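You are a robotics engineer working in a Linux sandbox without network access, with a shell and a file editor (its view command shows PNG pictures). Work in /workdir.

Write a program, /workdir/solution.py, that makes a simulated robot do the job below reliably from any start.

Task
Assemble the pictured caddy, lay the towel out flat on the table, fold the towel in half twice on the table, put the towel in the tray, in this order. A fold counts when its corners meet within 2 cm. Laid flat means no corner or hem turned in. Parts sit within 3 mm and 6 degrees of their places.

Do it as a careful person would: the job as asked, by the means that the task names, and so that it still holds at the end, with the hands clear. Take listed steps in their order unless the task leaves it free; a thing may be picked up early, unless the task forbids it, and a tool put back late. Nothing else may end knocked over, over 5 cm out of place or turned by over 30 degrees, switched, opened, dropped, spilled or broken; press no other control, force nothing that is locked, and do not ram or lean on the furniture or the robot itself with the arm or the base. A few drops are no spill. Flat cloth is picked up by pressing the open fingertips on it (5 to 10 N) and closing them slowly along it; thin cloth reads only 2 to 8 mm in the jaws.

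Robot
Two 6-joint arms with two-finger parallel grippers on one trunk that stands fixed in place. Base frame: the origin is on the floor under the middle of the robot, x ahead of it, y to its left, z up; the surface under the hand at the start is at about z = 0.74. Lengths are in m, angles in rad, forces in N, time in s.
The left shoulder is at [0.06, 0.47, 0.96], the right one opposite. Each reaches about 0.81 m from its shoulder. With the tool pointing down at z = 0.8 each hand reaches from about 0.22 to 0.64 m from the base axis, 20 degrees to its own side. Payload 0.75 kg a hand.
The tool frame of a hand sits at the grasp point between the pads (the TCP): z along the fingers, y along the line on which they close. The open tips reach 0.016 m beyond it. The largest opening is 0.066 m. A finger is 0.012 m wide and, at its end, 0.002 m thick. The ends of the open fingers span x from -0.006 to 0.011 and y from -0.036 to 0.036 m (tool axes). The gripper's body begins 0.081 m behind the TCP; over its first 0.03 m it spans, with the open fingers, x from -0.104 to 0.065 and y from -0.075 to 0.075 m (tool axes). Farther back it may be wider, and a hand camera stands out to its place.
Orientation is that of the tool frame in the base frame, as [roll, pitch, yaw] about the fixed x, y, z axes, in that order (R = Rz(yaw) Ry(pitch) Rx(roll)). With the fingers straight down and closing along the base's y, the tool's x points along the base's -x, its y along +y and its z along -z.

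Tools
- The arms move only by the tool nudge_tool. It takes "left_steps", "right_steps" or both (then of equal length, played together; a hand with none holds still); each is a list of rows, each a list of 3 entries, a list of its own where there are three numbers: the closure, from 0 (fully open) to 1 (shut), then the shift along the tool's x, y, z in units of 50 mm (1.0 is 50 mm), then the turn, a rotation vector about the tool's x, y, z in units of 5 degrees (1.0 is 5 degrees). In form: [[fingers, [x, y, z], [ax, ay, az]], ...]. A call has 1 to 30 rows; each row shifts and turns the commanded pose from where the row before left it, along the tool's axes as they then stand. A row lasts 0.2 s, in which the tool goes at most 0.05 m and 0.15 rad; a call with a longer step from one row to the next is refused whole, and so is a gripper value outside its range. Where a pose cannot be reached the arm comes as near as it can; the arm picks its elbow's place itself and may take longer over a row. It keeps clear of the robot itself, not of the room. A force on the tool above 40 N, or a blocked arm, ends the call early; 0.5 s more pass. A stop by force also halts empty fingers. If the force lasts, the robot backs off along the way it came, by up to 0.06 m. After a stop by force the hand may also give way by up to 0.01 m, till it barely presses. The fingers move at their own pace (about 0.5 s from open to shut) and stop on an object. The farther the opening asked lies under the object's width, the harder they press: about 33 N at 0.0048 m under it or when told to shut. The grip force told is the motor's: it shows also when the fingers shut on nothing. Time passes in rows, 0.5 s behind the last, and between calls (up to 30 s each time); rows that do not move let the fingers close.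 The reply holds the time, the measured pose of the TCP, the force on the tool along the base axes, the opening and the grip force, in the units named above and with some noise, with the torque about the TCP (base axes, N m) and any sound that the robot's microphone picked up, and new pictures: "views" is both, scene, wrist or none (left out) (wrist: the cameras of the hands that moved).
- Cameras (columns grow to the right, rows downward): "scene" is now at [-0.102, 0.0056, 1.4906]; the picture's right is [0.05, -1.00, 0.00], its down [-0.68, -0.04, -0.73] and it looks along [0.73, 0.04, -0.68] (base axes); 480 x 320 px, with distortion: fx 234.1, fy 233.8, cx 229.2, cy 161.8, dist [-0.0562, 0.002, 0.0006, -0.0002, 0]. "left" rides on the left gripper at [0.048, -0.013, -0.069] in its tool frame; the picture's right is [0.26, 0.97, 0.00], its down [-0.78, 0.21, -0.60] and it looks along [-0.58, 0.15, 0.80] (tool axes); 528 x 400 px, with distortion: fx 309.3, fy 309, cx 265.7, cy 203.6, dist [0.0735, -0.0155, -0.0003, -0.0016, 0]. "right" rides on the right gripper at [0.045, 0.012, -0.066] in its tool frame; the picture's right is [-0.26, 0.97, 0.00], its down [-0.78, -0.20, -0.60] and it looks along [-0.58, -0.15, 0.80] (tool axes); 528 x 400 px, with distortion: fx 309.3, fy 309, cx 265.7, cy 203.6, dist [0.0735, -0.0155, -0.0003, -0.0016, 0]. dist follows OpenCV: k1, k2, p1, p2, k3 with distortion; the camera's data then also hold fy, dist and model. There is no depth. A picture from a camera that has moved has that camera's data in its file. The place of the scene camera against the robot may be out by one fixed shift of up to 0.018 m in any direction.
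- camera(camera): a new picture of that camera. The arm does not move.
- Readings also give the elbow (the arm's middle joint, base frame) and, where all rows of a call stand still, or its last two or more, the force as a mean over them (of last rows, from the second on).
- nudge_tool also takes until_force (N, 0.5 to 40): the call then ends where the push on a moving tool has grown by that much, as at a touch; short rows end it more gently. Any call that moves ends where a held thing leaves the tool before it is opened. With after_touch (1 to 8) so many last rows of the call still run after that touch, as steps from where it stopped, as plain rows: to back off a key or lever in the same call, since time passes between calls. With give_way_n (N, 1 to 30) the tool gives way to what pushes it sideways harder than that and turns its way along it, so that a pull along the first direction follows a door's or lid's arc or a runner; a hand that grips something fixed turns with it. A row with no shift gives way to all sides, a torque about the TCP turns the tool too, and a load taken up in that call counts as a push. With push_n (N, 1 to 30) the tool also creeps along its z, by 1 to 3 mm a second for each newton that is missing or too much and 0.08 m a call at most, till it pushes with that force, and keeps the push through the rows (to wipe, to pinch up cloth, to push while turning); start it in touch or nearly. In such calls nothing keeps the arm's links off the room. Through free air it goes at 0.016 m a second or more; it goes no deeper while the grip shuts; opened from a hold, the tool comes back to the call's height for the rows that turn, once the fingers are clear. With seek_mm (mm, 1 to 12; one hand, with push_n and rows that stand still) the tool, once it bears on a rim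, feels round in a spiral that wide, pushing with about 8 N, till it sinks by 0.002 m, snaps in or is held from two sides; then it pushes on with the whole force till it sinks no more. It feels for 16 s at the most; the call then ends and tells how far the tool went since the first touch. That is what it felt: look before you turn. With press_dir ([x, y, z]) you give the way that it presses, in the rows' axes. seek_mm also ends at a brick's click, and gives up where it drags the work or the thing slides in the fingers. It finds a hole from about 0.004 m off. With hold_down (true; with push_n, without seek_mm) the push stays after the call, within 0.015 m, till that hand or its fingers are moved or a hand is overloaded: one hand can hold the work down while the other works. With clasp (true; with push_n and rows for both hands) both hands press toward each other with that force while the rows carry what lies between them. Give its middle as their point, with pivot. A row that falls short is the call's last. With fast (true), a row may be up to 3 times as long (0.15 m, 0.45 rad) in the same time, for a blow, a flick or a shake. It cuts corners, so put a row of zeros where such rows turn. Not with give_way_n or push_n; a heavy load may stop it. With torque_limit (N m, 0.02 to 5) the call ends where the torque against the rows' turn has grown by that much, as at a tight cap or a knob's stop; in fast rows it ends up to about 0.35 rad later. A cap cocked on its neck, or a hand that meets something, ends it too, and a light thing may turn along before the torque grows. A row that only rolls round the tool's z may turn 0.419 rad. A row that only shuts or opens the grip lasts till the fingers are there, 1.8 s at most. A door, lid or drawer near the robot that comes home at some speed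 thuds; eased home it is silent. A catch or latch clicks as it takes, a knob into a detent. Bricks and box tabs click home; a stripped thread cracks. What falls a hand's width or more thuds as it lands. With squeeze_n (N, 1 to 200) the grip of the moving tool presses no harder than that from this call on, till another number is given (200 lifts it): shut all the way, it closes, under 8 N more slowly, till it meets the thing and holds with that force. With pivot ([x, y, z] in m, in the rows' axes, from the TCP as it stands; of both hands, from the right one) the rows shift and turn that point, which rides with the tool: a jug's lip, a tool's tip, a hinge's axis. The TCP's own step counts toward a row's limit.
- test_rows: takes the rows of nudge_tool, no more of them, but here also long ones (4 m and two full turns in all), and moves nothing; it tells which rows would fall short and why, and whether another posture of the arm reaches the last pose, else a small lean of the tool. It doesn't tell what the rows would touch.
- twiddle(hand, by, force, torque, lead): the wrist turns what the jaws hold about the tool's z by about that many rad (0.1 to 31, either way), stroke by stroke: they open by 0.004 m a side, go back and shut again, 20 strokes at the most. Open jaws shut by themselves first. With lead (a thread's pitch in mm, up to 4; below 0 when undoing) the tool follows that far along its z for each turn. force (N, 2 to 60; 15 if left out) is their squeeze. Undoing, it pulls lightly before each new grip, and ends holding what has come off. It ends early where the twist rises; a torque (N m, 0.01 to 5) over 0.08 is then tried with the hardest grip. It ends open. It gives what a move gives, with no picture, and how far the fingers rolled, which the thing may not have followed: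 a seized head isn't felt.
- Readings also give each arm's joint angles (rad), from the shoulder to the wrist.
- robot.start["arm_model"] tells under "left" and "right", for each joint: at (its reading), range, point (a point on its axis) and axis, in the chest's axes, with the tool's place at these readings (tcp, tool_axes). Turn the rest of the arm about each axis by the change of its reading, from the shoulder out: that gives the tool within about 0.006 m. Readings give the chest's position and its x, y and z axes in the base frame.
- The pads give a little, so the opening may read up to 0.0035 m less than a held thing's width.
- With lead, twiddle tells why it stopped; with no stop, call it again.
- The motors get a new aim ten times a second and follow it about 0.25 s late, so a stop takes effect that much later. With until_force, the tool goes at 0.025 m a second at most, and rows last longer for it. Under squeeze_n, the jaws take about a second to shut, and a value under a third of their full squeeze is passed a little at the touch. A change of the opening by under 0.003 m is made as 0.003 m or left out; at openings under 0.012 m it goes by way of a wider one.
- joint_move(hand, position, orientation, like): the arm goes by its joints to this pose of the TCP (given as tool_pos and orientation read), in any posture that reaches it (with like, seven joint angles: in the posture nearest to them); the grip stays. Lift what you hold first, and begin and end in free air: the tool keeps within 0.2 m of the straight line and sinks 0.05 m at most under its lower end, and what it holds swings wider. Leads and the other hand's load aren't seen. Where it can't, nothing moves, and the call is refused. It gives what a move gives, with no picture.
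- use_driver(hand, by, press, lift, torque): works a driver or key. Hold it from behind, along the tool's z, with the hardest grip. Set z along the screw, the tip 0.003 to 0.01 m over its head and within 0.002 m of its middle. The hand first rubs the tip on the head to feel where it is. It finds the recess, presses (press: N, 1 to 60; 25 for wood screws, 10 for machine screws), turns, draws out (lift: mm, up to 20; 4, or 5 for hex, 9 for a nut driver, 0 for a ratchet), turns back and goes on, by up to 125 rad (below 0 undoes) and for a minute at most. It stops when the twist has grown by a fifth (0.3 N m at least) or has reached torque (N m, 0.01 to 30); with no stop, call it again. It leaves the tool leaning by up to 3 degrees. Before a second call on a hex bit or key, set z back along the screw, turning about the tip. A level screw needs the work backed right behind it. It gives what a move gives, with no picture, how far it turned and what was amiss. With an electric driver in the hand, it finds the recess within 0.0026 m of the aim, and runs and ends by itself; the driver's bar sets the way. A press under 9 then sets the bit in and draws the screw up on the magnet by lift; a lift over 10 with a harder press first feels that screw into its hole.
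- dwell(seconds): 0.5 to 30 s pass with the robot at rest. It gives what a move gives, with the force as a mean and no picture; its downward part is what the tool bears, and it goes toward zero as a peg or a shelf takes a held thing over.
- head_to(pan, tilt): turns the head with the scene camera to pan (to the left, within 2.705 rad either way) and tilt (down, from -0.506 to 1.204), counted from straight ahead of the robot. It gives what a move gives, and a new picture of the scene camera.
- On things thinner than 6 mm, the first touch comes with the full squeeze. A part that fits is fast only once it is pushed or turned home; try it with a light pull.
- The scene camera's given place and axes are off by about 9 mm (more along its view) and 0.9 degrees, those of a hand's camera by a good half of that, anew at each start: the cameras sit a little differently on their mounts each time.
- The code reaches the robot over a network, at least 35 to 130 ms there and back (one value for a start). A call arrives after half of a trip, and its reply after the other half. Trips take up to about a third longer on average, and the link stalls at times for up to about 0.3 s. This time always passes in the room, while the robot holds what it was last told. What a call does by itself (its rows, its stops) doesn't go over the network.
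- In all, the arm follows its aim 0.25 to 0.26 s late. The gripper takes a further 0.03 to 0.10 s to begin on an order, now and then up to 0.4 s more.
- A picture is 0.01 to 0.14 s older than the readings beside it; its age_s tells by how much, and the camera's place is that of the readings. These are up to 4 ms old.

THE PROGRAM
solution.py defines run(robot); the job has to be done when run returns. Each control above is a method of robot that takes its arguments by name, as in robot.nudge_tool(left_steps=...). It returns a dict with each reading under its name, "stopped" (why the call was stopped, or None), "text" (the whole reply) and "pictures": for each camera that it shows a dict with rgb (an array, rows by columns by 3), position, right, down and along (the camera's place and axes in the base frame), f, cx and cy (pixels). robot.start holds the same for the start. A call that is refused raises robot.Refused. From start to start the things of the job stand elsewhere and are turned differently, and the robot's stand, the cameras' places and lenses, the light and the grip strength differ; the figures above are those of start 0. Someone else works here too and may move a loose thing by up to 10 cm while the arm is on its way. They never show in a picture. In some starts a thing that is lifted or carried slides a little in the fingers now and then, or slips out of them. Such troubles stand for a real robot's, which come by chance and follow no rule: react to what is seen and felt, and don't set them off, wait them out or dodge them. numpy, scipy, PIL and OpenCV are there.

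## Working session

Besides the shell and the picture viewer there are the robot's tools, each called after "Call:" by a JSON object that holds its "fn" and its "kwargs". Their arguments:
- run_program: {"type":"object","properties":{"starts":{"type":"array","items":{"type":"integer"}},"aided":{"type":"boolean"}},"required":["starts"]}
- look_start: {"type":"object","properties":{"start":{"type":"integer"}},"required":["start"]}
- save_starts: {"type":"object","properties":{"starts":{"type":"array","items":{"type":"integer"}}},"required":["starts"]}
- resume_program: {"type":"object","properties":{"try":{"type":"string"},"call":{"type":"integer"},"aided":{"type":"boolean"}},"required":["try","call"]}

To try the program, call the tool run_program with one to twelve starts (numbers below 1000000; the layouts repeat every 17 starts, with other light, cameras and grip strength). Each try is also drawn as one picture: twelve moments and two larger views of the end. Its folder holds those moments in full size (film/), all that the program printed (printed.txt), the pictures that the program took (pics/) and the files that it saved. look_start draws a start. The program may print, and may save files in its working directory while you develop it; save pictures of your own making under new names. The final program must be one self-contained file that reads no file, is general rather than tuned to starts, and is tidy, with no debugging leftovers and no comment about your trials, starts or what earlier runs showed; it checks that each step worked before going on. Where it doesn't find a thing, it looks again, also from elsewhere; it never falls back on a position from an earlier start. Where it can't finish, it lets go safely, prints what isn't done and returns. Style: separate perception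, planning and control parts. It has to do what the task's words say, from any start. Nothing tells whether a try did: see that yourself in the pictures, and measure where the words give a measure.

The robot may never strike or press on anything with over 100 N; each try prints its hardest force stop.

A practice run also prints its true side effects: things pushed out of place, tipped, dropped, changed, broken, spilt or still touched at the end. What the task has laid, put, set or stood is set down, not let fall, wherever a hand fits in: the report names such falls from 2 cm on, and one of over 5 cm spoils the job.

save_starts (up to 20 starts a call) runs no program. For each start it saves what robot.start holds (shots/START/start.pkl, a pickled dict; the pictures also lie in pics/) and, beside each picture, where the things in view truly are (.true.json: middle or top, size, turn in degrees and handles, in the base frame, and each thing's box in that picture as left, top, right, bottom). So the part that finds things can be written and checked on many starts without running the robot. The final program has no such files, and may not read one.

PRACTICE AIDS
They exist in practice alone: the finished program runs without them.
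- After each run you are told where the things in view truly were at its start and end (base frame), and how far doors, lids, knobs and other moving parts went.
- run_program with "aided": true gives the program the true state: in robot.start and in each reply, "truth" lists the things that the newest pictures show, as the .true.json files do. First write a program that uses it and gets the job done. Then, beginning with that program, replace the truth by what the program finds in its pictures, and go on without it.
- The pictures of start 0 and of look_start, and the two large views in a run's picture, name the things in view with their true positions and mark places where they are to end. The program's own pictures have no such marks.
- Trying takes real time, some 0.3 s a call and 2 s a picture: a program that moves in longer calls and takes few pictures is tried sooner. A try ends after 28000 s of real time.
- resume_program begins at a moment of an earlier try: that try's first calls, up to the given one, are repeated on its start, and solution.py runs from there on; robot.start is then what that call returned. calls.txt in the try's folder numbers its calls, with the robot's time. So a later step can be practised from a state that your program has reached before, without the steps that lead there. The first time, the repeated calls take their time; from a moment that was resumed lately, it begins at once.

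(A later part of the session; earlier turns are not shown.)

```bash
cd /workdir; cat src/24_cloth* src/30_planning* src/32_lane* src/00_head*
```

```text
# ======================================================================================
# Perception: the towel
# ======================================================================================

CLOTH = TABLE + 0.002  # height of flat cloth
TOWEL_LENGTH, TOWEL_WIDTH = 0.468, 0.33


def redness(view):
    """Above 0 on the towel's red checks, however the light is tinted."""
    return view.tones[..., 0] - view.tones[..., 1] * WHITE[0] / WHITE[1] - 0.14


def clothness(view, chart, bare):
    """0 on the wood, 1 on the towel, whose red and white checks are both bluer than the wood.
    Both levels are taken from where the view shows the bare cells of a chart."""
    blue = view.tones[..., 1] / WHITE[1]
    levels, count = chart.merge([view], [blue], CLOTH)
    seen, checks = bare & (count > 0), shrunk(chart.merge([view], [redness(view)], CLOTH)[0] > 0, 1)
    cloth = levels[seen & ~checks & grown(checks & seen, round(0.008 / chart.cell))]
    cloth = max(np.median(cloth), 0.65) if len(cloth) else 1.0
    wood = levels[seen & (levels < cloth - 0.4)]
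    wood = np.median(wood) if len(wood) else cloth - 0.8
    return np.clip((blue - wood) / (cloth - wood), 0, 1)


def fit_line(points):
    """A point on the best line through the points, its direction and their scatter round it."""
    middle = points.mean(0)
    _, spread, axes = np.linalg.svd(points - middle, full_matrices=False)
    return middle, axes[0] * np.sign(axes[0] @ (points[-1] - points[0])), spread[1] / np.sqrt(len(points))


def crossing(first, second):
    """Where two lines, each a point and a direction, meet."""
    steps = np.linalg.lstsq(np.column_stack([first[1], -second[1]]), second[0] - first[0], rcond=None)[0]
    return first[0] + steps[0] * first[1]


class Tip:
    """A point of the towel's outline, with the heading from it into the cloth."""

    def __init__(self, contour, index, reach):
        sides = [contour[(index + way * np.arange(reach // 6, reach)) % len(contour)] for way in (1, -1)]
        lines = [fit_line(side) for side in sides]
        self.place = contour[index]
        self.bluntness = length(crossing(*lines) - self.place)
        if self.bluntness < 0.006:
            self.place = crossing(*lines)
        self.inward = bearing(lines[0][1] + lines[1][1])
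        self.angle = float(np.arccos(np.clip(lines[0][1] @ lines[1][1], -1, 1)))
        self.roughness = max(line[2] for line in lines)

    def inside(self, depth):
        return self.place + depth * heading(self.inward)[:2]


class Outline:
    """The towel's outline on a chart of the table, as far as the views show it."""

    STEP = 0.001  # distance between the points of the contour

    def __init__(self, views, chart, table):
        """`table` tells which places lie on the table, and at which of them it is bare."""
        top, bare = table.covers(chart.xy), table.bare(chart.xy)
        share, count = chart.merge(views, [clothness(view, chart, bare) for view in views], CLOTH, least=True)
        self.red = chart.merge(views, [redness(view) for view in views], CLOTH)[0]
        self.chart, self.known = chart, (count > 0) & bare
        checks = shrunk(self.red > 0, 1) & top
        red = grown(checks, round(0.054 / chart.cell))
        beyond_sheen = grown(shrunk(share > 0.78, round(0.002 / chart.cell)), round(0.006 / chart.cell))
        cloth = np.where(self.known, red, shrunk(red, round(0.05 / chart.cell))) & top & beyond_sheen & (share > 0.5)
        cloth |= grown(checks, 1) & grown(cloth, round(0.012 / chart.cell)) & top
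        found, labels = cv2.connectedComponents(np.uint8(cloth))
        red_areas = np.bincount(labels[self.red > 0], minlength=found + 1)[1:] * chart.cell**2
        if red_areas.max() < 0.0001:
            raise Failure("the towel is not in view")
        self.mask = labels == 1 + red_areas.argmax()
        border = max(cv2.findContours(np.uint8(self.mask), cv2.RETR_EXTERNAL, cv2.CHAIN_APPROX_NONE)[0], key=len)
        border = gaussian_filter1d(np.float32(chart.places(border[:, 0])), 1.0, axis=0, mode="wrap")
        self.area = cv2.contourArea(border)
        closed = np.vstack([border, border[:1]])
        run = np.r_[0, np.cumsum(np.linalg.norm(np.diff(closed, axis=0), axis=1))]
        self.contour = np.stack([np.interp(np.arange(0, run[-1], self.STEP), run, c) for c in closed.T], -1)
        self.sure = lookup(shrunk(np.pad(self.known, 1), 2)[1:-1, 1:-1], chart.cells(self.contour))

    def tip_at(self, index, reach=0.035):
        return Tip(self.contour, index, round(reach / self.STEP))

    def tips(self, reach=0.035, widest=2.2):
        """The points at which the outline turns outward through less than the angle `widest`."""
        count, steps = len(self.contour), round(reach / self.STEP)
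        ahead, behind = (unit(np.roll(self.contour, way * steps * 2 // 3, 0) - self.contour) for way in (-1, 1))
        angles = np.arccos(np.clip((ahead * behind).sum(1), -1, 1))
        convex = lookup(self.mask, self.chart.cells(self.contour + unit(ahead + behind) * reach / 4))
        angles[~convex] = np.pi
        sharpest = angles == minimum_filter1d(angles, steps, mode="wrap")
        sure = minimum_filter1d(self.sure, steps, mode="wrap")
        return [self.tip_at(i, reach) for i in range(count) if sharpest[i] and sure[i] and angles[i] < widest]

    def tip_toward(self, outward, near=None, within=0.06):
        """The point of the outline that lies farthest along a heading, of those near a place."""
        usable = np.ones(len(self.contour), bool)
        if near is not None:
            usable = self.sure & (np.linalg.norm(self.contour - near[:2], axis=1) < within)
        if not usable.any():
            raise Failure("the towel is not where it was seen")
        return self.tip_at(np.where(usable, self.contour @ heading(outward)[:2], -np.inf).argmax(), 0.04)

    def border(self, inner, inward):
        """Where the line through a place with the heading `inward` comes onto the cloth."""
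        places = inner[:2] + np.arange(0.02, -0.07, -self.STEP / 2)[:, None] * heading(inward)[:2]
        covered = np.flatnonzero(lookup(self.mask, self.chart.cells(places)))
        return places[covered[-1]] if len(covered) else inner[:2]

    def edge(self, middle, outward, half_length, within=0.035):
        """The straight edge that faces `outward` and passes near `middle`, fitted over
        `half_length` to either side."""
        ahead, across = heading(outward)[:2], heading(outward + np.pi / 2)[:2]
        offsets = self.contour - middle[:2]
        close, points = np.abs(offsets @ ahead) < within, []
        for station in np.arange(-half_length, half_length, 0.003):
            column = np.flatnonzero(close & (np.abs(offsets @ across - station) < 0.0015))
            if len(column) and self.sure[index := column[(offsets[column] @ ahead).argmax()]]:
                points.append(self.contour[index])
        if len(points) < 8:
            raise Failure("an edge of the towel is hidden")
        return fit_edge(np.array(points))

    def corner(self, near, outward, sideways):
        """Where the two edges that face these headings would meet if the corner lay quite flat."""
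        first, second = heading(outward)[:2], heading(sideways)[:2]
        tip = self.tip_toward(bearing(first + second), near).place
        with contextlib.suppress(Failure):
            corner = crossing(self.edge(tip - 0.05 * second, outward, 0.03), self.edge(tip - 0.045 * first, sideways, 0.025))
            if length(corner - tip) < 0.025:
                return corner
        return tip

    def far_corners(self, guesses, yaw):
        """The left and right end of the edge that faces a heading; one of them may be hidden."""
        ahead, width = heading(yaw)[:2], length(guesses[0] - guesses[1])
        edge = self.edge(guesses.mean(0), yaw, width / 2 - 0.02, 0.05)
        leftward, found = edge[1] * np.sign(edge[1] @ (guesses[0] - guesses[1])), []
        for side, guess in zip((1, -1), guesses):
            with contextlib.suppress(Failure):
                below = crossing(edge, (guess, ahead)) - 0.04 * ahead
                beside, _, _ = self.edge(below, yaw + side * np.pi / 2, 0.028, 0.05)
                end = edge[0] + (beside - edge[0]) @ leftward * leftward
                found.append(end - side * leftward * width / 2)
        if not found:
            raise Failure("the towel's far corners are hidden")
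        return np.mean(found, 0) + np.outer([1, -1], leftward) * width / 2

    def stripes(self, region, angle):
        """How clearly the checks in a region run along and across a heading."""
        inner = np.float32(shrunk(self.mask, 3))
        red = self.red - cv2.GaussianBlur(self.red * inner, (0, 0), 10) / (cv2.GaussianBlur(inner, (0, 0), 10) + 1e-3)
        region, energy = np.float32(region) * inner, 0.0
        for way in (angle, angle + np.pi / 2):
            kernel, step = np.zeros((35, 35), np.float32), np.round(17 * heading(way)[1::-1]).astype(int)
            cv2.line(kernel, 17 - step, 17 + step, 1)
            along, share = (cv2.filter2D(image, -1, kernel / kernel.sum()) for image in (red * region, region))
            energy += (along[share > 0.9]**2).sum() / ((share > 0.9).sum() + 1)
        return energy


def fit_edge(points):
    """The line through most of the points."""
    line = fit_line(points)
    for _ in range(3):
        distances = np.abs((points - line[0]) @ [line[1][1], -line[1][0]])
        line = fit_line(points[distances <= max(np.percentile(distances, 70), 0.002)])
    return line


class Sheet:
    """The towel seen as a quadrangle. Its corners are in the order near left, near right, far
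    right, far left; `flaw` is the farthest that the outline lies from the quadrangle's sides."""

    def __init__(self, outline):
        contour = outline.contour
        box = cv2.boxPoints(cv2.minAreaRect(np.float32(contour))).astype(float)
        box = np.array(sorted(box, key=lambda corner: (bearing(corner - box.mean(0)) - np.pi / 2) % (2 * np.pi)))
        sides = unit(np.roll(box, -1, 0) - box)
        self.tips = [outline.tip_toward(bearing(outward)) for outward in np.roll(sides, 1, 0) - sides]
        self.corners = np.array([outline.corner(tip.place, bearing(before), bearing(-after))
                                 for tip, before, after in zip(self.tips, np.roll(sides, 1, 0), sides)])
        self.sides = np.linalg.norm(np.roll(self.corners, -1, 0) - self.corners, axis=1)
        self.yaw = bearing(self.corners[[0, 3]].mean(0) - self.corners[[1, 2]].mean(0)) - np.pi / 2
        polygon = np.float32(self.corners * 1000)
        self.flaw = max(abs(cv2.pointPolygonTest(polygon, tuple(p * 1000), True)) for p in contour[::4]) / 1000
        self.outline = outline

    def measures(self, across, ahead, tolerance=0.028):
        """Whether it is a rectangle of about this size."""
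        return np.abs(self.sides - [across, ahead] * 2).max() < tolerance and self.flaw < tolerance

    @property
    def flat(self):
        """Whether it is the whole towel, with no corner or hem turned in."""
        return (self.measures(TOWEL_LENGTH, TOWEL_WIDTH, 0.019) and (self.sides > [TOWEL_LENGTH - 0.013, TOWEL_WIDTH - 0.013] * 2).all()
                and all(abs(tip.angle - np.pi / 2) < 0.45 and tip.bluntness < 0.0115 for tip in self.tips))


class Hem:
    """The near side of a towel that is spread out somehow: its left and right corner, and how far
    it strays from a straight line between them."""

    def __init__(self, outline, yaw):
        self.tips = [outline.tip_toward(yaw + side * 2.4) for side in (1, -1)]
        self.corners = np.array([tip.place for tip in self.tips])
        self.length = length(self.corners[0] - self.corners[1])
        across = unit(self.corners[0] - self.corners[1])
        stations, depths = ((outline.contour - self.corners[1]) @ way for way in (across, [across[1], -across[0]]))
        samples = np.arange(0.015, max(self.length - 0.01, 0.06), 0.01)
        edge = [depths.min(where=np.abs(stations - station) < 0.005, initial=0.5) for station in samples]
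        self.waviness = float(np.ptp(edge - np.polyval(np.polyfit(samples, edge, 2), samples)))

    @property
    def neat(self):
        return (abs(self.length - TOWEL_LENGTH) < 0.03 and self.waviness < 0.015
                and all(abs(tip.angle - np.pi / 2) < 0.55 for tip in self.tips))


def uppermost_peak(outline, left, right):
    """Whether of two peaks of a towel that lies doubled along its diagonal the left one belongs
    to the upper layer: where the layers overlap, the checks then run along its hem."""
    way = np.sign(np.cos(left.inward))
    hems = left.inward - way * left.angle / 2, right.inward + way * right.angle / 2
    notch = crossing((left.place, heading(hems[0])[:2]), (right.place, heading(hems[1])[:2]))
    offsets = outline.chart.xy - notch
    overlap = ((offsets @ heading(hems[0] + way * np.pi / 2)[:2] > 0) & (offsets @ heading(hems[1] - way * np.pi / 2)[:2] > 0)
               & (np.linalg.norm(offsets, axis=2) < 0.16))
    return outline.stripes(overlap, hems[0]) > outline.stripes(overlap, hems[1])
# ======================================================================================
# Planning: postures from which to look and to grasp
# ======================================================================================

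def feasible(plan, *arguments):
    """Whether a planning function finds what it is asked for."""
    with contextlib.suppress(Failure):
        return plan(*arguments) is not None
    return False


def resting_posture(side):
    """Folded back over the arm's own stand, out of the scene camera's view of the work."""
    return np.array([0.45 if side == "left" else -0.6, -0.75, 1.85, 0.0, 1.75, 0.0])


def gaze(eye_in_tool, eye, target, roll):
    """A tool pose whose camera stands at `eye` and shows the target in the part of its picture
    that the fingers leave free. With roll 0 the fingers close across the base's x axis."""
    sight = unit(eye_in_tool[:3, :3] @ [0.0, -0.33, 1.0])
    start = pointing_down(roll)
    wanted = unit(np.asarray(target) - eye)
    axis = np.cross(start @ sight, wanted)
    rotation = turn(unit(axis) * np.arctan2(length(axis), start @ sight @ wanted)) @ start
    return pose(rotation, eye - rotation @ eye_in_tool[:3, 3])


def clear_of_stand(joints):
    """Whether the fingers and the gripper keep their distance from the plate and the post under the shoulder."""
    x, y, z = apply(forward(joints), [[0, 0, -0.01], [-0.02, 0, -0.125]]).T
    plate = np.hypot(np.maximum(x - 0.067, 0), np.maximum(z + 0.177, 0))
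    post = np.hypot(np.maximum(np.hypot(x, y) - 0.04, 0), np.maximum(z + 0.08, 0))
    return (np.minimum(plate, post) > [0.122, 0.157]).all()


def comfortable(joints):
    """Whether a posture exists and keeps the wrist away from its singular and end positions."""
    return (joints is not None and joints[4] > 0.3 and abs(joints[3]) < 1.5 and abs(joints[5]) < 2.7
            and (joints[2] < 1.7 or clear_of_stand(joints)))


def survey_postures(model, eye_in_tool, targets, low, high, count):
    """Postures, as different as can be, that look at the targets from within a box."""
    random = np.random.default_rng(0)
    found = []
    for attempt in range(1500):
        which = attempt % len(targets)
        eye = random.uniform(low, high)
        sight = targets[which] - eye
        tool = gaze(eye_in_tool, eye, targets[which], random.uniform(-2.4, 2.4))
        joints = model.solve(tool)
        steep = -sight[2] > 0.6 * length(sight)
        if comfortable(joints) and abs(joints[5]) < 1.7 and steep and tool[2, 2] < -0.5:
            found.append((which, joints))
    chosen = []
    for turn_number in range(count):
        options = [q for which, q in found if which == turn_number % len(targets)] or [q for _, q in found]
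        if not options:
            raise Failure("no posture from which to look")
        weights = np.array([1.5, 1.5, 1.5, 1.0, 1.0, 0.6])
        chosen.append(max(options, key=lambda q: min((length((q - c) * weights) for c in chosen), default=0)))
    return chosen


def shortest_tour(start, postures):
    """The postures in an order that always goes on to the nearest."""
    postures, tour = list(postures), [start]
    while postures:
        tour.append(postures.pop(int(np.argmin([length(q - tour[-1]) for q in postures]))))
    return tour[1:]


FINGER_ENDS = np.array([[-0.003, 0, FINGER_TIP], [0.009, 0, FINGER_TIP]])
HOUSING = np.array([[x, y, z] for x in (-0.104, 0.065) for y in (-0.075, 0.075) for z in (-0.081, -0.111)])


def fingertips(tool):
    """The place between the fingertips, at the height of their lowest end."""
    ends = apply(tool, FINGER_ENDS)
    return point(ends.mean(0), ends[:, 2].min())


def clears(model, tool):
    """Whether the gripper's body stays above what stands on the table."""
    corners = apply(tool, HOUSING)
    return (corners[:, 2] > model.floor(corners)).all()


def stretch(joints):
    return length(links(joints)[1][1])


def upright_yaw(tool):
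    """The yaw that the tool has once its fingers are swung straight down."""
    axis = np.cross(tool[:3, 2], -UP)
    return bearing(-turn(unit(axis) * np.arctan2(length(axis), -tool[2, 2])) @ tool[:3, 0])


def pinch_pose(model, options, z=TABLE, tilt=0.0, sweep=0.0, like=None, least_lean=-0.75):
    """The easiest pose with the fingertips on the level z, for one of the options (cost, place,
    heading from the outer to the inner finger). `tilt` lowers the outer finger, `sweep` is
    the way that the hand goes as it shuts; the yaw stays within a quarter turn of `like`."""
    found = []
    for cost, place, axis in options:
        for yaw, lean in itertools.product((axis + np.pi / 2, axis - np.pi / 2), np.arange(least_lean, 0.96, 0.05)):
            if like is not None and abs(wrap(yaw - like)) > np.pi / 2:
                continue
            tipping = turn(-tilt * heading(axis + np.pi / 2))
            tool = standing(point(place, z), tipping @ pointing_down(yaw, lean, yaw))
            joints, shut = model.solve(tool), standing(point(place, z) + sweep * heading(axis), tipping @ tool[:3, :3])
            if comfortable(joints) and clears(model, tool) and all(
                    comfortable(model.solve(each)) for each in (shifted(tool, 0.04 * UP), shut, shifted(shut, -sweep * heading(axis)))):
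                found.append((cost + abs(lean) + 0.15 * abs(joints[5]) + 12 * max(0, stretch(joints) - 0.57), tool))
    if not found:
        raise Failure("a place on the towel is out of reach")
    return min(found, key=lambda entry: entry[0])[1]


def standing(place, rotation):
    """The tool pose that has the fingertips at a place."""
    return pose(rotation, place - fingertips(pose(rotation)))


def backed_off(model, tool, distance):
    """A posture from which the hand's camera sees the place of the fingertips of a pose."""
    for back in (distance, 0.75 * distance, 0.5 * distance):
        joints = model.solve(tool @ pose(position=(back / 3, 0, -back)))
        if comfortable(joints):
            return joints
    return model.solve(shifted(tool, 0.04 * UP))


def swerves(axis, widest):
    """Headings round a wanted one, each with a cost that grows with its distance from it."""
    return [(2 * abs(swerve), axis + swerve) for swerve in widest * np.linspace(-1, 1, 9)]


def reaching(model, place, rotation, near=None, relaxed=0.585):
    """A posture with the fingertips at a place, for which the tool leans outward from the given
    rotation no more than it takes to keep the wrist within `relaxed` of the shoulder. Near the
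    table the hand also turns its slim side down."""
    outward, posture = bearing(place - model.shoulder[:3, 3]), None
    spare = np.clip(wrap(outward - upright_yaw(pose(rotation))), -0.6, 0.6)
    for lean in np.arange(0, 1.9, 0.02):
        tools = (standing(place, turn(lean * heading(outward - np.pi / 2)) @ rot_z(share * spare) @ rotation)
                 for share in np.linspace(0, 1, 7))
        tool = next((tool for tool in tools if clears(model, tool)), None)
        joints = None if tool is None else model.solve(tool, near)
        if joints is not None and joints[4] > 0.2:
            posture = joints
            if stretch(joints) < relaxed:
                break
    return posture
# ======================================================================================
# Planning: where on the table the towel is worked on
# ======================================================================================

class Lane:
    """The free table left of the tray. Its frame lies on the table's near edge and on the lane's
    right border; places in it are given as (ahead, across, height)."""

    def __init__(self, near_edge, left_edge, tray):
        corner = crossing((near_edge.place[:2], near_edge.pose()[:2, 1]), (left_edge.place[:2], left_edge.pose()[:2, 1]))
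        table = pose(rot_z(near_edge.yaw - np.pi), point(corner, TABLE))
        free = -apply(inverse(table) @ tray.pose(), TRAY.solids[0])[:, 1].max()
        self.width = min(free - 0.03, max(0.505, corner[1] - 0.02))
        self.frame = table @ pose(position=(0, -self.width, 0))
        self.yaw = bearing(self.frame[:3, 0])
        self.chart = Chart((corner[0] - 0.04, corner[1] - 0.95), (corner[0] + 0.7, corner[1] + 0.04), 0.002)

    def at(self, ahead, across, height=0.0):
        return apply(self.frame, [ahead, across, height])

    def local(self, place):
        return apply(inverse(self.frame), point(place, TABLE))[:2]


def wheeling(start, end, steps=4):
    """Pairs of places that lead from one pair to another as if both hands held a rod."""
    start, end = np.array(start), np.array(end)
    arm, angle = (start[0] - start[1]) / 2, wrap(bearing(end[0] - end[1]) - bearing(start[0] - start[1]))
    between = [(1 - share) * start.mean(0) + share * end.mean(0) + np.outer([1, -1], rot_z(share * angle) @ arm)
               for share in np.arange(1, steps) / steps]
    return between + [end]
"""Assemble the sink caddy, lay the towel flat, fold it twice and put it in the tray.

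The program has five parts: geometry, perception, planning, control and the task itself.
All poses are 4 x 4 matrices in the base frame; lengths are in m, angles in rad.
"""
import collections
import contextlib
import itertools

import cv2
import numpy as np
from scipy.ndimage import gaussian_filter1d, minimum_filter1d
from scipy.spatial.transform import Rotation

TABLE = 0.74        # height of the table top
FINGER_TIP = 0.016  # from the TCP to the ends of the fingers
OPENING = 0.066     # largest opening of a gripper
UP = np.array([0.0, 0.0, 1.0])


class Failure(Exception):
    """A step of the job did not work."""


class Stopped(Failure):
    """A move ended early."""


def report(failure):
    print("trying again:", failure)
```

```bash
cd /workdir; cat src/40_control* dev/tw.py dev/exp/w9.py dev/wrap.py
```

```text
# ======================================================================================
# Control: moving the soft arms exactly, gripping, taking pictures
# ======================================================================================

ROW_TIME = 0.2
FRICTION = np.array([3.3, 17.0, 9.0, 3.5, 4.3, 4.5]) * 1e-3    # how far each joint trails its command
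COMPLIANCE = np.array([2.1, 2.4, 1.1, 3.5, 3.5, 3.5]) * 1e-3   # rad that a joint gives per N m


def sag(joints, force):
    """How far the joints give under the arm's weight and a force on the tool."""
    axes, pivots = joint_axes(joints)
    (_, _, tool), (elbow, wrist, tcp) = links(joints)
    loads = [(elbow / 2, -11.0 * UP, 2), ((elbow + wrist) / 2, -12.4 * UP, 3),
             (wrist + 0.08 * tool[:, 2], -11.0 * UP, 6), (tcp, force, 6)]
    torques = np.zeros(6)
    for place, load, carried_by in loads:
        torques[:carried_by] += (np.cross(place - pivots, load) * axes).sum(1)[:carried_by]
    return COMPLIANCE * torques


class Motion:
    """A planned run of one arm: for each row the joint angles, opening and force of pressing."""

    def __init__(self, arm):
        self.arm = arm
        self.steps = [(arm.joints, arm.opening, arm.press)]

    @property
    def tool(self):
        return self.arm.model.tool(self.steps[-1][0])

    def add(self, path, opening=None, press=None):
        _, old_opening, old_press = self.steps[-1]
        opening = old_opening if opening is None else opening
        press = old_press if press is None else press
        for share, joints in zip(np.linspace(0, 1, len(path) + 1)[1:], path):
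            self.steps.append((joints, old_opening + share * (opening - old_opening),
                               old_press + share * (press - old_press)))
        return self

    def rows_to(self, target, speed):
        distance, angle = separation(self.tool, target)
        return max(1, int(np.ceil(max(distance / speed, angle / 0.6) / ROW_TIME)))

    def line(self, target, speed=0.15, rows=None, **changes):
        """Goes on to a pose along a straight line."""
        start, path = self.tool, [self.steps[-1][0]]
        rows = rows or self.rows_to(target, speed)
        for share in np.linspace(0, 1, rows + 1)[1:]:
            joints = self.arm.model.solve(blend(start, target, share), path[-1])
            if joints is None:
                raise Failure(f"the {self.arm.side} arm cannot reach {target[:3, 3].round(2)}")
            path.append(joints)
        return self.add(path[1:], **changes)

    def shift(self, shift, speed=0.15, **options):
        return self.line(shifted(self.tool, shift), speed, **options)

    def swing(self, joints, speed=0.2, **changes):
        """Goes on to a posture by turning all joints evenly."""
        start = self.steps[-1][0]
        tools = [forward(q) for q in np.linspace(start, joints, 9)]
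        distance, angle = np.sum([separation(a, b) for a, b in zip(tools, tools[1:])], 0)
        rows = int(np.ceil(max(distance / speed, angle / 0.6, np.abs(joints - start).max() / 0.9, 0.01) / ROW_TIME))
        return self.add(np.linspace(start, joints, rows + 1)[1:], **changes)

    def reach(self, place, rotation, near=None, **options):
        joints = reaching(self.arm.model, place, rotation, near, **options)
        if joints is None:
            raise Failure(f"the {self.arm.side} arm cannot reach {place.round(2)}")
        return joints

    def turn_to(self, place, rotation):
        """The angle through which the tool turns on its way to a place."""
        return separation(self.tool, self.arm.model.tool(self.reach(place, rotation)))[1]

    def carry(self, place, rows, rotation):
        """Takes the fingertips straight to a place and the tool as near to a rotation as it gets there."""
        start, end, path = self.tool, self.arm.model.tool(self.reach(place, rotation)), [self.steps[-1][0]]
        for share in np.linspace(0, 1, rows + 1)[1:]:
            between = fingertips(start) + share * (place - fingertips(start))
            path.append(self.reach(between, blend(start, end, share)[:3, :3], path[-1], relaxed=FULL_STRETCH))
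        return self.add(path[1:])

    def goto(self, tool, speed=0.25, **changes):
        """Swings to the posture for a pose."""
        joints = self.arm.model.solve(tool)
        if joints is None:
            raise Failure(f"the {self.arm.side} arm cannot reach {tool[:3, 3].round(2)}")
        return self.swing(joints, speed, **changes)

    def wait(self, rows, **changes):
        return self.add([self.steps[-1][0]] * rows, **changes)

    def commands(self):
        """Poses to command, which lead the planned ones by the joints' friction and sag."""
        commands = []
        for (before, _, _), (joints, opening, press) in zip(self.steps, self.steps[1:]):
            loaded = sag(joints, press * UP)
            effort = joints - before + np.clip(sag(joints, 0 * UP) - loaded, -5e-4, 5e-4)
            lead = FRICTION * np.clip(effort / 5e-4, -1, 1)
            commands.append((self.arm.model.shoulder @ forward(joints + lead - loaded), opening))
        return commands


class Arm:
    """One arm with its gripper and camera."""

    def __init__(self, rig, side):
        self.rig, self.side = rig, side
        self.model = ArmModel(side)
        self.camera = Camera(rig.reading["pictures"][side], self.model, self.joints, self.width)
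        self.opening, self.press = OPENING, 0.0
        self.command = None

    def read(self, name):
        return np.array(self.rig.reading[f"{self.side}_{name}"], float)

    @property
    def joints(self):
        stated = pose(Rotation.from_euler("xyz", self.read("orientation")).as_matrix(), self.read("tool_pos"))
        angles = self.read("joint angles")[[0, 1, 3, 4, 5, 6]]
        if self.side == "left":
            angles *= [-1, 1, 1, -1, 1, -1]
        exact = backward(inverse(self.model.shoulder) @ stated, angles, 0.605)
        return angles if exact is None or np.abs(exact - angles).max() > 0.05 else exact

    @property
    def tool(self):
        return self.model.tool(self.joints)

    @property
    def width(self):
        return float(self.read("grip_width"))

    @property
    def tips(self):
        return fingertips(self.tool)

    @property
    def holds(self):
        return self.opening == 0 and self.width > 0.001

    def plan(self):
        return Motion(self)

    def take_over(self):
        """Makes the commanded pose known by commanding the pose at which the arm stands."""
        joints = self.joints
        self.command = self.model.shoulder @ forward(joints - sag(joints, 0 * UP))
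        angles = Rotation.from_matrix(self.command[:3, :3]).as_euler("xyz")
        self.rig.call("joint_move", hand=self.side, position=self.command[:3, 3].tolist(),
                      orientation=angles.tolist(), like=self.read("joint angles").tolist())

    def row(self, command, opening):
        step = inverse(self.command) @ command
        rotation = turn_vector(step[:3, :3])
        self.command = self.command @ pose(turn(rotation), step[:3, 3])
        return [float(np.clip(1 - opening / OPENING, 0, 1)), (step[:3, 3] / 0.05).tolist(),
                (rotation / np.radians(5)).tolist()]

    def settle(self, target, tolerance=0.0007):
        """Corrects what is left of the way to a pose."""
        for _ in range(3):
            distance, angle = separation(self.tool, target)
            if distance < tolerance and angle < 15 * tolerance:
                return
            self.rig.play(self.plan().line(target, 0.05))

    def land(self, target, tolerance=0.0006, axes=(1, 1, 0)):
        """Comes straight down to a pose again and again, each time allowing for the last miss along
        some axes, till it is met."""
        aim = target
        for _ in range(4):
            error = (self.tool - target)[:3, 3] * axes
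            if length(error) < tolerance:
                return
            aim = shifted(aim, -np.clip(error, -0.004, 0.004))
            self.rig.play(self.plan().shift(0.005 * UP, rows=2).line(shifted(aim, 0.005 * UP), rows=2).line(aim, rows=3))

    def view(self, picture):
        return View(self.camera, picture, self.joints, self.width)

    def look(self):
        return self.view(self.rig.call("camera", camera=self.side)["pictures"][self.side])


class Rig:
    """The robot: both arms and the scene camera."""

    def __init__(self, robot):
        self.robot = robot
        self.reading = dict(robot.start)
        self.camera = Camera(self.reading["pictures"]["scene"])
        self.left, self.right = Arm(self, "left"), Arm(self, "right")

    def call(self, tool, **arguments):
        try:
            reply = getattr(self.robot, tool)(**arguments)
        except self.robot.Refused as refusal:
            raise Failure(f"{tool} was refused: {refusal}") from refusal
        self.reading.update(reply)
        return reply

    def look(self):
        return View(self.camera, self.call("camera", camera="scene")["pictures"]["scene"])

    def aim_head(self):
        self.camera = Camera(self.call("head_to", pan=0.0, tilt=0.85)["pictures"]["scene"])

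    def grip(self, arms, opening, rows, **options):
        """Opens or shuts the fingers evenly over some rows, while the arms keep still."""
        steps = {}
        for arm in arms:
            openings = np.linspace(max(arm.opening, arm.width), opening, rows + 1)[1:].clip(0, OPENING)
            steps[f"{arm.side}_steps"] = [[1 - float(each) / OPENING, [0, 0, 0], [0, 0, 0]] for each in openings]
            arm.opening = opening
        if self.call("nudge_tool", **steps, **options)["stopped"]:
            self.call("nudge_tool", **{side: own[-1:] for side, own in steps.items()}, **options)
            for arm in arms:
                arm.command, arm.press = None, 0.0

    def play(self, *motions, look=False, **options):
        """Runs the motions of one or both arms together; with `look`, returns their views."""
        count = max(len(motion.steps) for motion in motions)
        tracks = []
        for motion in motions:
            if motion.arm.command is None:
                motion.arm.take_over()
            commands = motion.wait(count + 1 - len(motion.steps)).commands()
            tracks.append(commands[:-1] + commands[-2:-1] * 2 + commands[-1:])
        rows = {motion.arm: [] for motion in motions}
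        for aims in zip(*tracks):
            starts = [arm.command for arm in rows]
            gaps = np.array([separation(start, aim) for start, (aim, _) in zip(starts, aims)])
            parts = max(1, int(np.ceil((gaps / [0.049, 0.147]).max() / (3 if options.get("fast") else 1))))
            for part in range(1, parts + 1):
                for arm, start, (aim, opening) in zip(rows, starts, aims):
                    rows[arm].append(arm.row(blend(start, aim, part / parts), opening))
        for motion in motions:
            _, motion.arm.opening, motion.arm.press = motion.steps[-1]
        total = len(rows[motions[0].arm])
        for first in range(0, total, 30):
            steps = {f"{arm.side}_steps": own[first:first + 30] for arm, own in rows.items()}
            if look and first + 30 >= total:
                options["views"] = "wrist"
            reply = self.call("nudge_tool", **steps, **options)
            if reply["stopped"] or "out of reach" in reply["text"]:
                for arm in rows:
                    arm.command, arm.press = None, 0.0
                raise Stopped(f"a move ended early: {reply['stopped'] or 'it fell short'}")
        return [arm.view(reply["pictures"][arm.side]) for arm in rows] if look else None
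def truec(): return apply(W.toMine,W.rig.robot.truth['towel']['own_corners']) if 'towel' in W.rig.robot.truth else np.zeros((4,3))
def _pinched(r,rig,poses,bite):
    rig.look(); c=truec()
    for a,T in poses.items():
        a.look(); d=c-a.tips; k=np.linalg.norm(d,axis=1).argmin()
        note('  pinch #',rig.robot.n,a.side[0],mm(bite[:2]),'at',mm(fingertips(T)[:2]),'ax',round(np.degrees(bearing(T[:3,1]))),'lean',round(np.degrees(np.arccos(min(1,-T[2,2])))),'w',a.width,'c',k,mm(d[k]),[mm(x) for j,x in enumerate(d) if j!=k and length(x)<.06])
after(globals(),'pinch',_pinched)
after(Sheet,'__init__',lambda r,s,o:o.area>.03 and s.flaw<.035 and note('  sheet',mm(s.sides),'yaw',round(np.degrees(s.yaw)),'flaw',mm(s.flaw),'blunt',mm([t.bluntness for t in s.tips]),'ang',[round(np.degrees(t.angle)) for t in s.tips],'area',round(o.area/TOWEL_LENGTH/TOWEL_WIDTH,2)))
after(Hem,'__init__',lambda r,s,o,y:s.length>.3 and note('  hem',mm(s.length),'wav',mm(s.waviness),[round(np.degrees(t.angle)) for t in s.tips],s.neat,'area',round(o.area/TOWEL_LENGTH/TOWEL_WIDTH,2)))
after(globals(),'uppermost_peak',lambda r,*a:note('  left peak on top #',W.rig.robot.n,r))
after(TowelHands,'survey',lambda r,s:corners(W,'survey',False))
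after(Spreading,'trail',lambda r,s,*a:(corners(W,'trail',False),r and note('  tail',mm(s.lane.local(r[0].place)),'dist',mm(length(r[0].place-s.left.tips[:2])),'angle',round(np.degrees(r[0].angle)))))
after(Spreading,'lay_diagonal',lambda r,s,m:corners(W,'diagonal',False))
after(Spreading,'upper_peak',lambda r,s,o:note('  peak',mm(r.place),round(np.degrees(r.angle))))
after(Spreading,'free_corner',lambda r,s,o:note('  free',mm(r[0].place),round(np.degrees(r[0].angle)),round(r[0].roughness*1000,1)))
def report(f): note('RETRY #',W.rig.robot.n,f,'<-',' '.join(x.name for x in traceback.extract_tb(f.__traceback__) if x.name!='new'))
after(Spreading,'fling_flat',lambda r,s,x:note('MOVE fling',mm(x)))
after(Spreading,'turn_hem_in',lambda r,s,x:note('MOVE turn',mm(x)))
_so=smooth_out
def smooth_out(rig,arms,out):
    corners(W,'  before wipe'); note('   tips',[mm(a.tips-[0,0,TABLE]) for a in arms]); _so(rig,arms,out)
def spread(tag):
    c=truec(); D=np.linalg.norm(c[:,None]-c[None],axis=2); note(tag,'#',W.rig.robot.n,'t',round(W.rig.reading['t']),pairs(),W.rig.robot.truth.get('towel',{}).get('lies_open'))
after(TowelHands,'slide_corner',lambda r,s,a,c:note('MOVE slide',a.side,mm(s.lane.local(c))))
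after(Spreading,'fetch',lambda r,s,o:note('MOVE fetch'))
after(Spreading,'hang',lambda r,s:note('  hang',mm([r,s.span]),s.left.read('ft_force').round().tolist()))
after(Outline,'far_corners',lambda r,s,g,y:([a.look() for a in (W.rig.left,W.rig.right)],note('  far #',W.rig.robot.n,mm(r),'guess',mm(g),'true',mm(truec()[:,:2]))))
after(Workplace,'follow_tray',lambda r,s,v:(s.tray is not getattr(s,'old',s.tray) and note('TRAY MOVED',s.tray.place,s.old.place),setattr(s,'old',s.tray)))
after(Folding,'advance',lambda r,s,sh,step,size:spread('DONE '+step.__name__))
def pairs():
    c=truec(); return {f'{i}{j}':mm([length(c[i,:2]-c[j,:2]),length(c[i]-c[j])]) for i in range(4) for j in range(i) if length(c[i]-c[j])<.12}
def over(arm,target,off):
    with contextlib.suppress(Failure): W.rig.grip([arm],OPENING,1); peek(arm,point(target,TABLE),np.array(off))
after(Folding,'slide_tray',lambda r,s,g:note('  tray at',mm(s.place.tray.place),round(s.place.tray.yaw,2),'goal',mm(g)))
def _closeups(r,s,sh,step,size):
    if step.__name__.startswith('fold'):
        for c in r.corners[2:]: over(s.left,c+.25*(r.corners.mean(0)-c)*(step.__name__=='fold_strip')+.1*(r.corners.mean(0)-c),[-.04,0,.22]); note('  closeup #',W.rig.robot.n,step.__name__)
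        W.rest(s.left)
after(Folding,'advance',_closeups)
def _tray(r,s,sh):
    W.rest(*s.arms); corners(W,'tray'); spread('TRAY'); note('  local',mm(apply(inverse(W.tray.pose()),truec())))
    over(s.right,W.tray.place,[-.06,-.03,.32]); over(s.right,W.tray.place+[0,.04,0],[0,-.1,.24]); W.rest(*s.arms)
after(Folding,'put_in_tray',_tray)
after(Spreading,'lay_flat',lambda r,s,**k:spread('FLAT'))
CADDY_STARTS=(5,7,9,11,12,13,14,17,19,20,21,27)
@guarded
def run(robot):
    global BITES
    rig,w=setup(robot); note('began',time.strftime('%H:%M:%S'))
    if w.number in CADDY_STARTS:
        LIMIT[:]=700,1000; Assembly(w).assemble(); rig.look(); note('END',*[p.name+' '+seat_truth(p) for p in PARTS]); return
    LIMIT[1]=3200
    if w.number%4 in (2,3): BITES=(WIDE_BITE,SMALL_BITE,WIDE_BITE,PLEAT)
    note('variant',BITES[0])
    put_towel_away(w); spread('END')
import pickle, time, traceback, os
np.set_printoptions(precision=4,suppress=True,linewidth=200)
def note(*a):
    with open('notes.txt','a') as f: print(*a,file=f)
LIMIT=[1e9,1e9]; T0=time.time()
class Log:
    def __init__(s,robot):
        s.r=robot; s.Refused=robot.Refused; s.start=robot.start; s.n=0; s.truth={}; s.f=open('log.pkl','wb'); s.put('start',{},robot.start)
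    def put(s,n,k,r):
        pickle.dump((n,k,r),s.f); s.f.flush()
        for t in r.get('truth',[]): s.truth[t['name']]=t
    def __getattr__(s,n):
        def f(**k):
            t=time.time(); r=getattr(s.r,n)(**k); r['wall']=time.time()-t; s.n+=1; s.put(n,k,r)
            if r.get('t',0)>LIMIT[0] or time.time()-T0>LIMIT[1]: raise RuntimeError('time limit')
            if r.get('stopped'): note('  stop #',s.n,r['stopped'][:70])
            return r
        return f
def guarded(fn):
    def run(robot):
        cv2.setNumThreads(1); t=time.time()
        try: fn(Log(robot))
        except Exception as e: note(traceback.format_exc()); print('EXC',repr(e)[:100])
        note('wall',round(time.time()-t),'cpu',round(time.process_time()))
    return run
def unknowns_of(rig): return rig.left.model.unknowns+rig.right.model.unknowns+[rig.camera.mount]
def save_state(w,key):
    rig=w.rig; pickle.dump(([u.value for u in unknowns_of(rig)],[b.pose() for b in (w.tray,w.near_edge,w.left_edge)],w.toMine,rig.camera.seat,rig.camera.wood),open(key,'wb'))
def load_state(w,key):
    rig=w.rig; vals,poses,w.toMine,rig.camera.seat,rig.camera.wood=pickle.load(open(key,'rb'))
    for u,v in zip(unknowns_of(rig),vals): u.value[:]=v
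    w.tray,w.near_edge,w.left_edge=[Body(s,p) for s,p in zip((TRAY,TABLE_EDGE,TABLE_EDGE),poses)]
def setup(robot,fresh=False):
    global W
    num=os.getcwd().split('start')[-1]; key='/workdir/dev/cache/h%s.pkl'%num; k0='/workdir/dev/cache/start_%s.pkl'%num; now=robot.start
    if now['t']>0: robot.start=pickle.load(open(k0,'rb'))
    else: pickle.dump(now,open(k0,'wb'))
    rig=Rig(robot); W=w=Workplace(rig); rig.reading.update(now); w.number=int(num)
    for a in (rig.left,rig.right): a.opening=0. if a.read('gripper_force')>3 or a.width<.001 else min(a.width+.0003,OPENING)
    if os.path.exists(key) and not fresh:
        if now['t']==0: rig.aim_head(); w.rest(rig.left,rig.right)
        load_state(w,key); w.leaflet=Body(LEAFLET,pickle.load(open(key+'l','rb'))) if os.path.exists(key+'l') else spot_leaflet(rig.look())
    else:
        w.calibrate(); note('cal',[round(b.support,2) for b in (w.tray,w.near_edge,w.left_edge)])
        R=rot_z(w.near_edge.yaw-np.pi); w.toMine=np.eye(4); t=robot.truth.get('tray') or robot.truth.get('towel tray')
        if t: w.toMine=pose(R,w.tray.place-R@point(t.get('centre') or t['top'],TABLE))
        save_state(w,key); pickle.dump(w.leaflet.pose(),open(key+'l','wb'))
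    return rig,w
def corners(w,tag='',look=True):
    if 'towel' not in w.rig.robot.truth: return note(tag,'#',w.rig.robot.n)
    if look: w.rig.look()
    t=w.rig.robot.truth['towel']; c=apply(w.toMine,t['own_corners'])
    note(tag,'#',w.rig.robot.n,'t',round(w.rig.reading['t']),((c-[0,0,TABLE])*1000).round().astype(int).tolist(),'open',t.get('lies_open'),'top',t['top_z'])
    return c
def after(owner,name,fn):
    old=owner[name] if isinstance(owner,dict) else getattr(owner,name)
    def new(*a,**k):
        r=old(*a,**k); fn(r,*a,**k); return r
    if isinstance(owner,dict): owner[name]=new
    else: setattr(owner,name,new)
mm=lambda x:np.round(np.array(x)*1000).astype(int).tolist()
```

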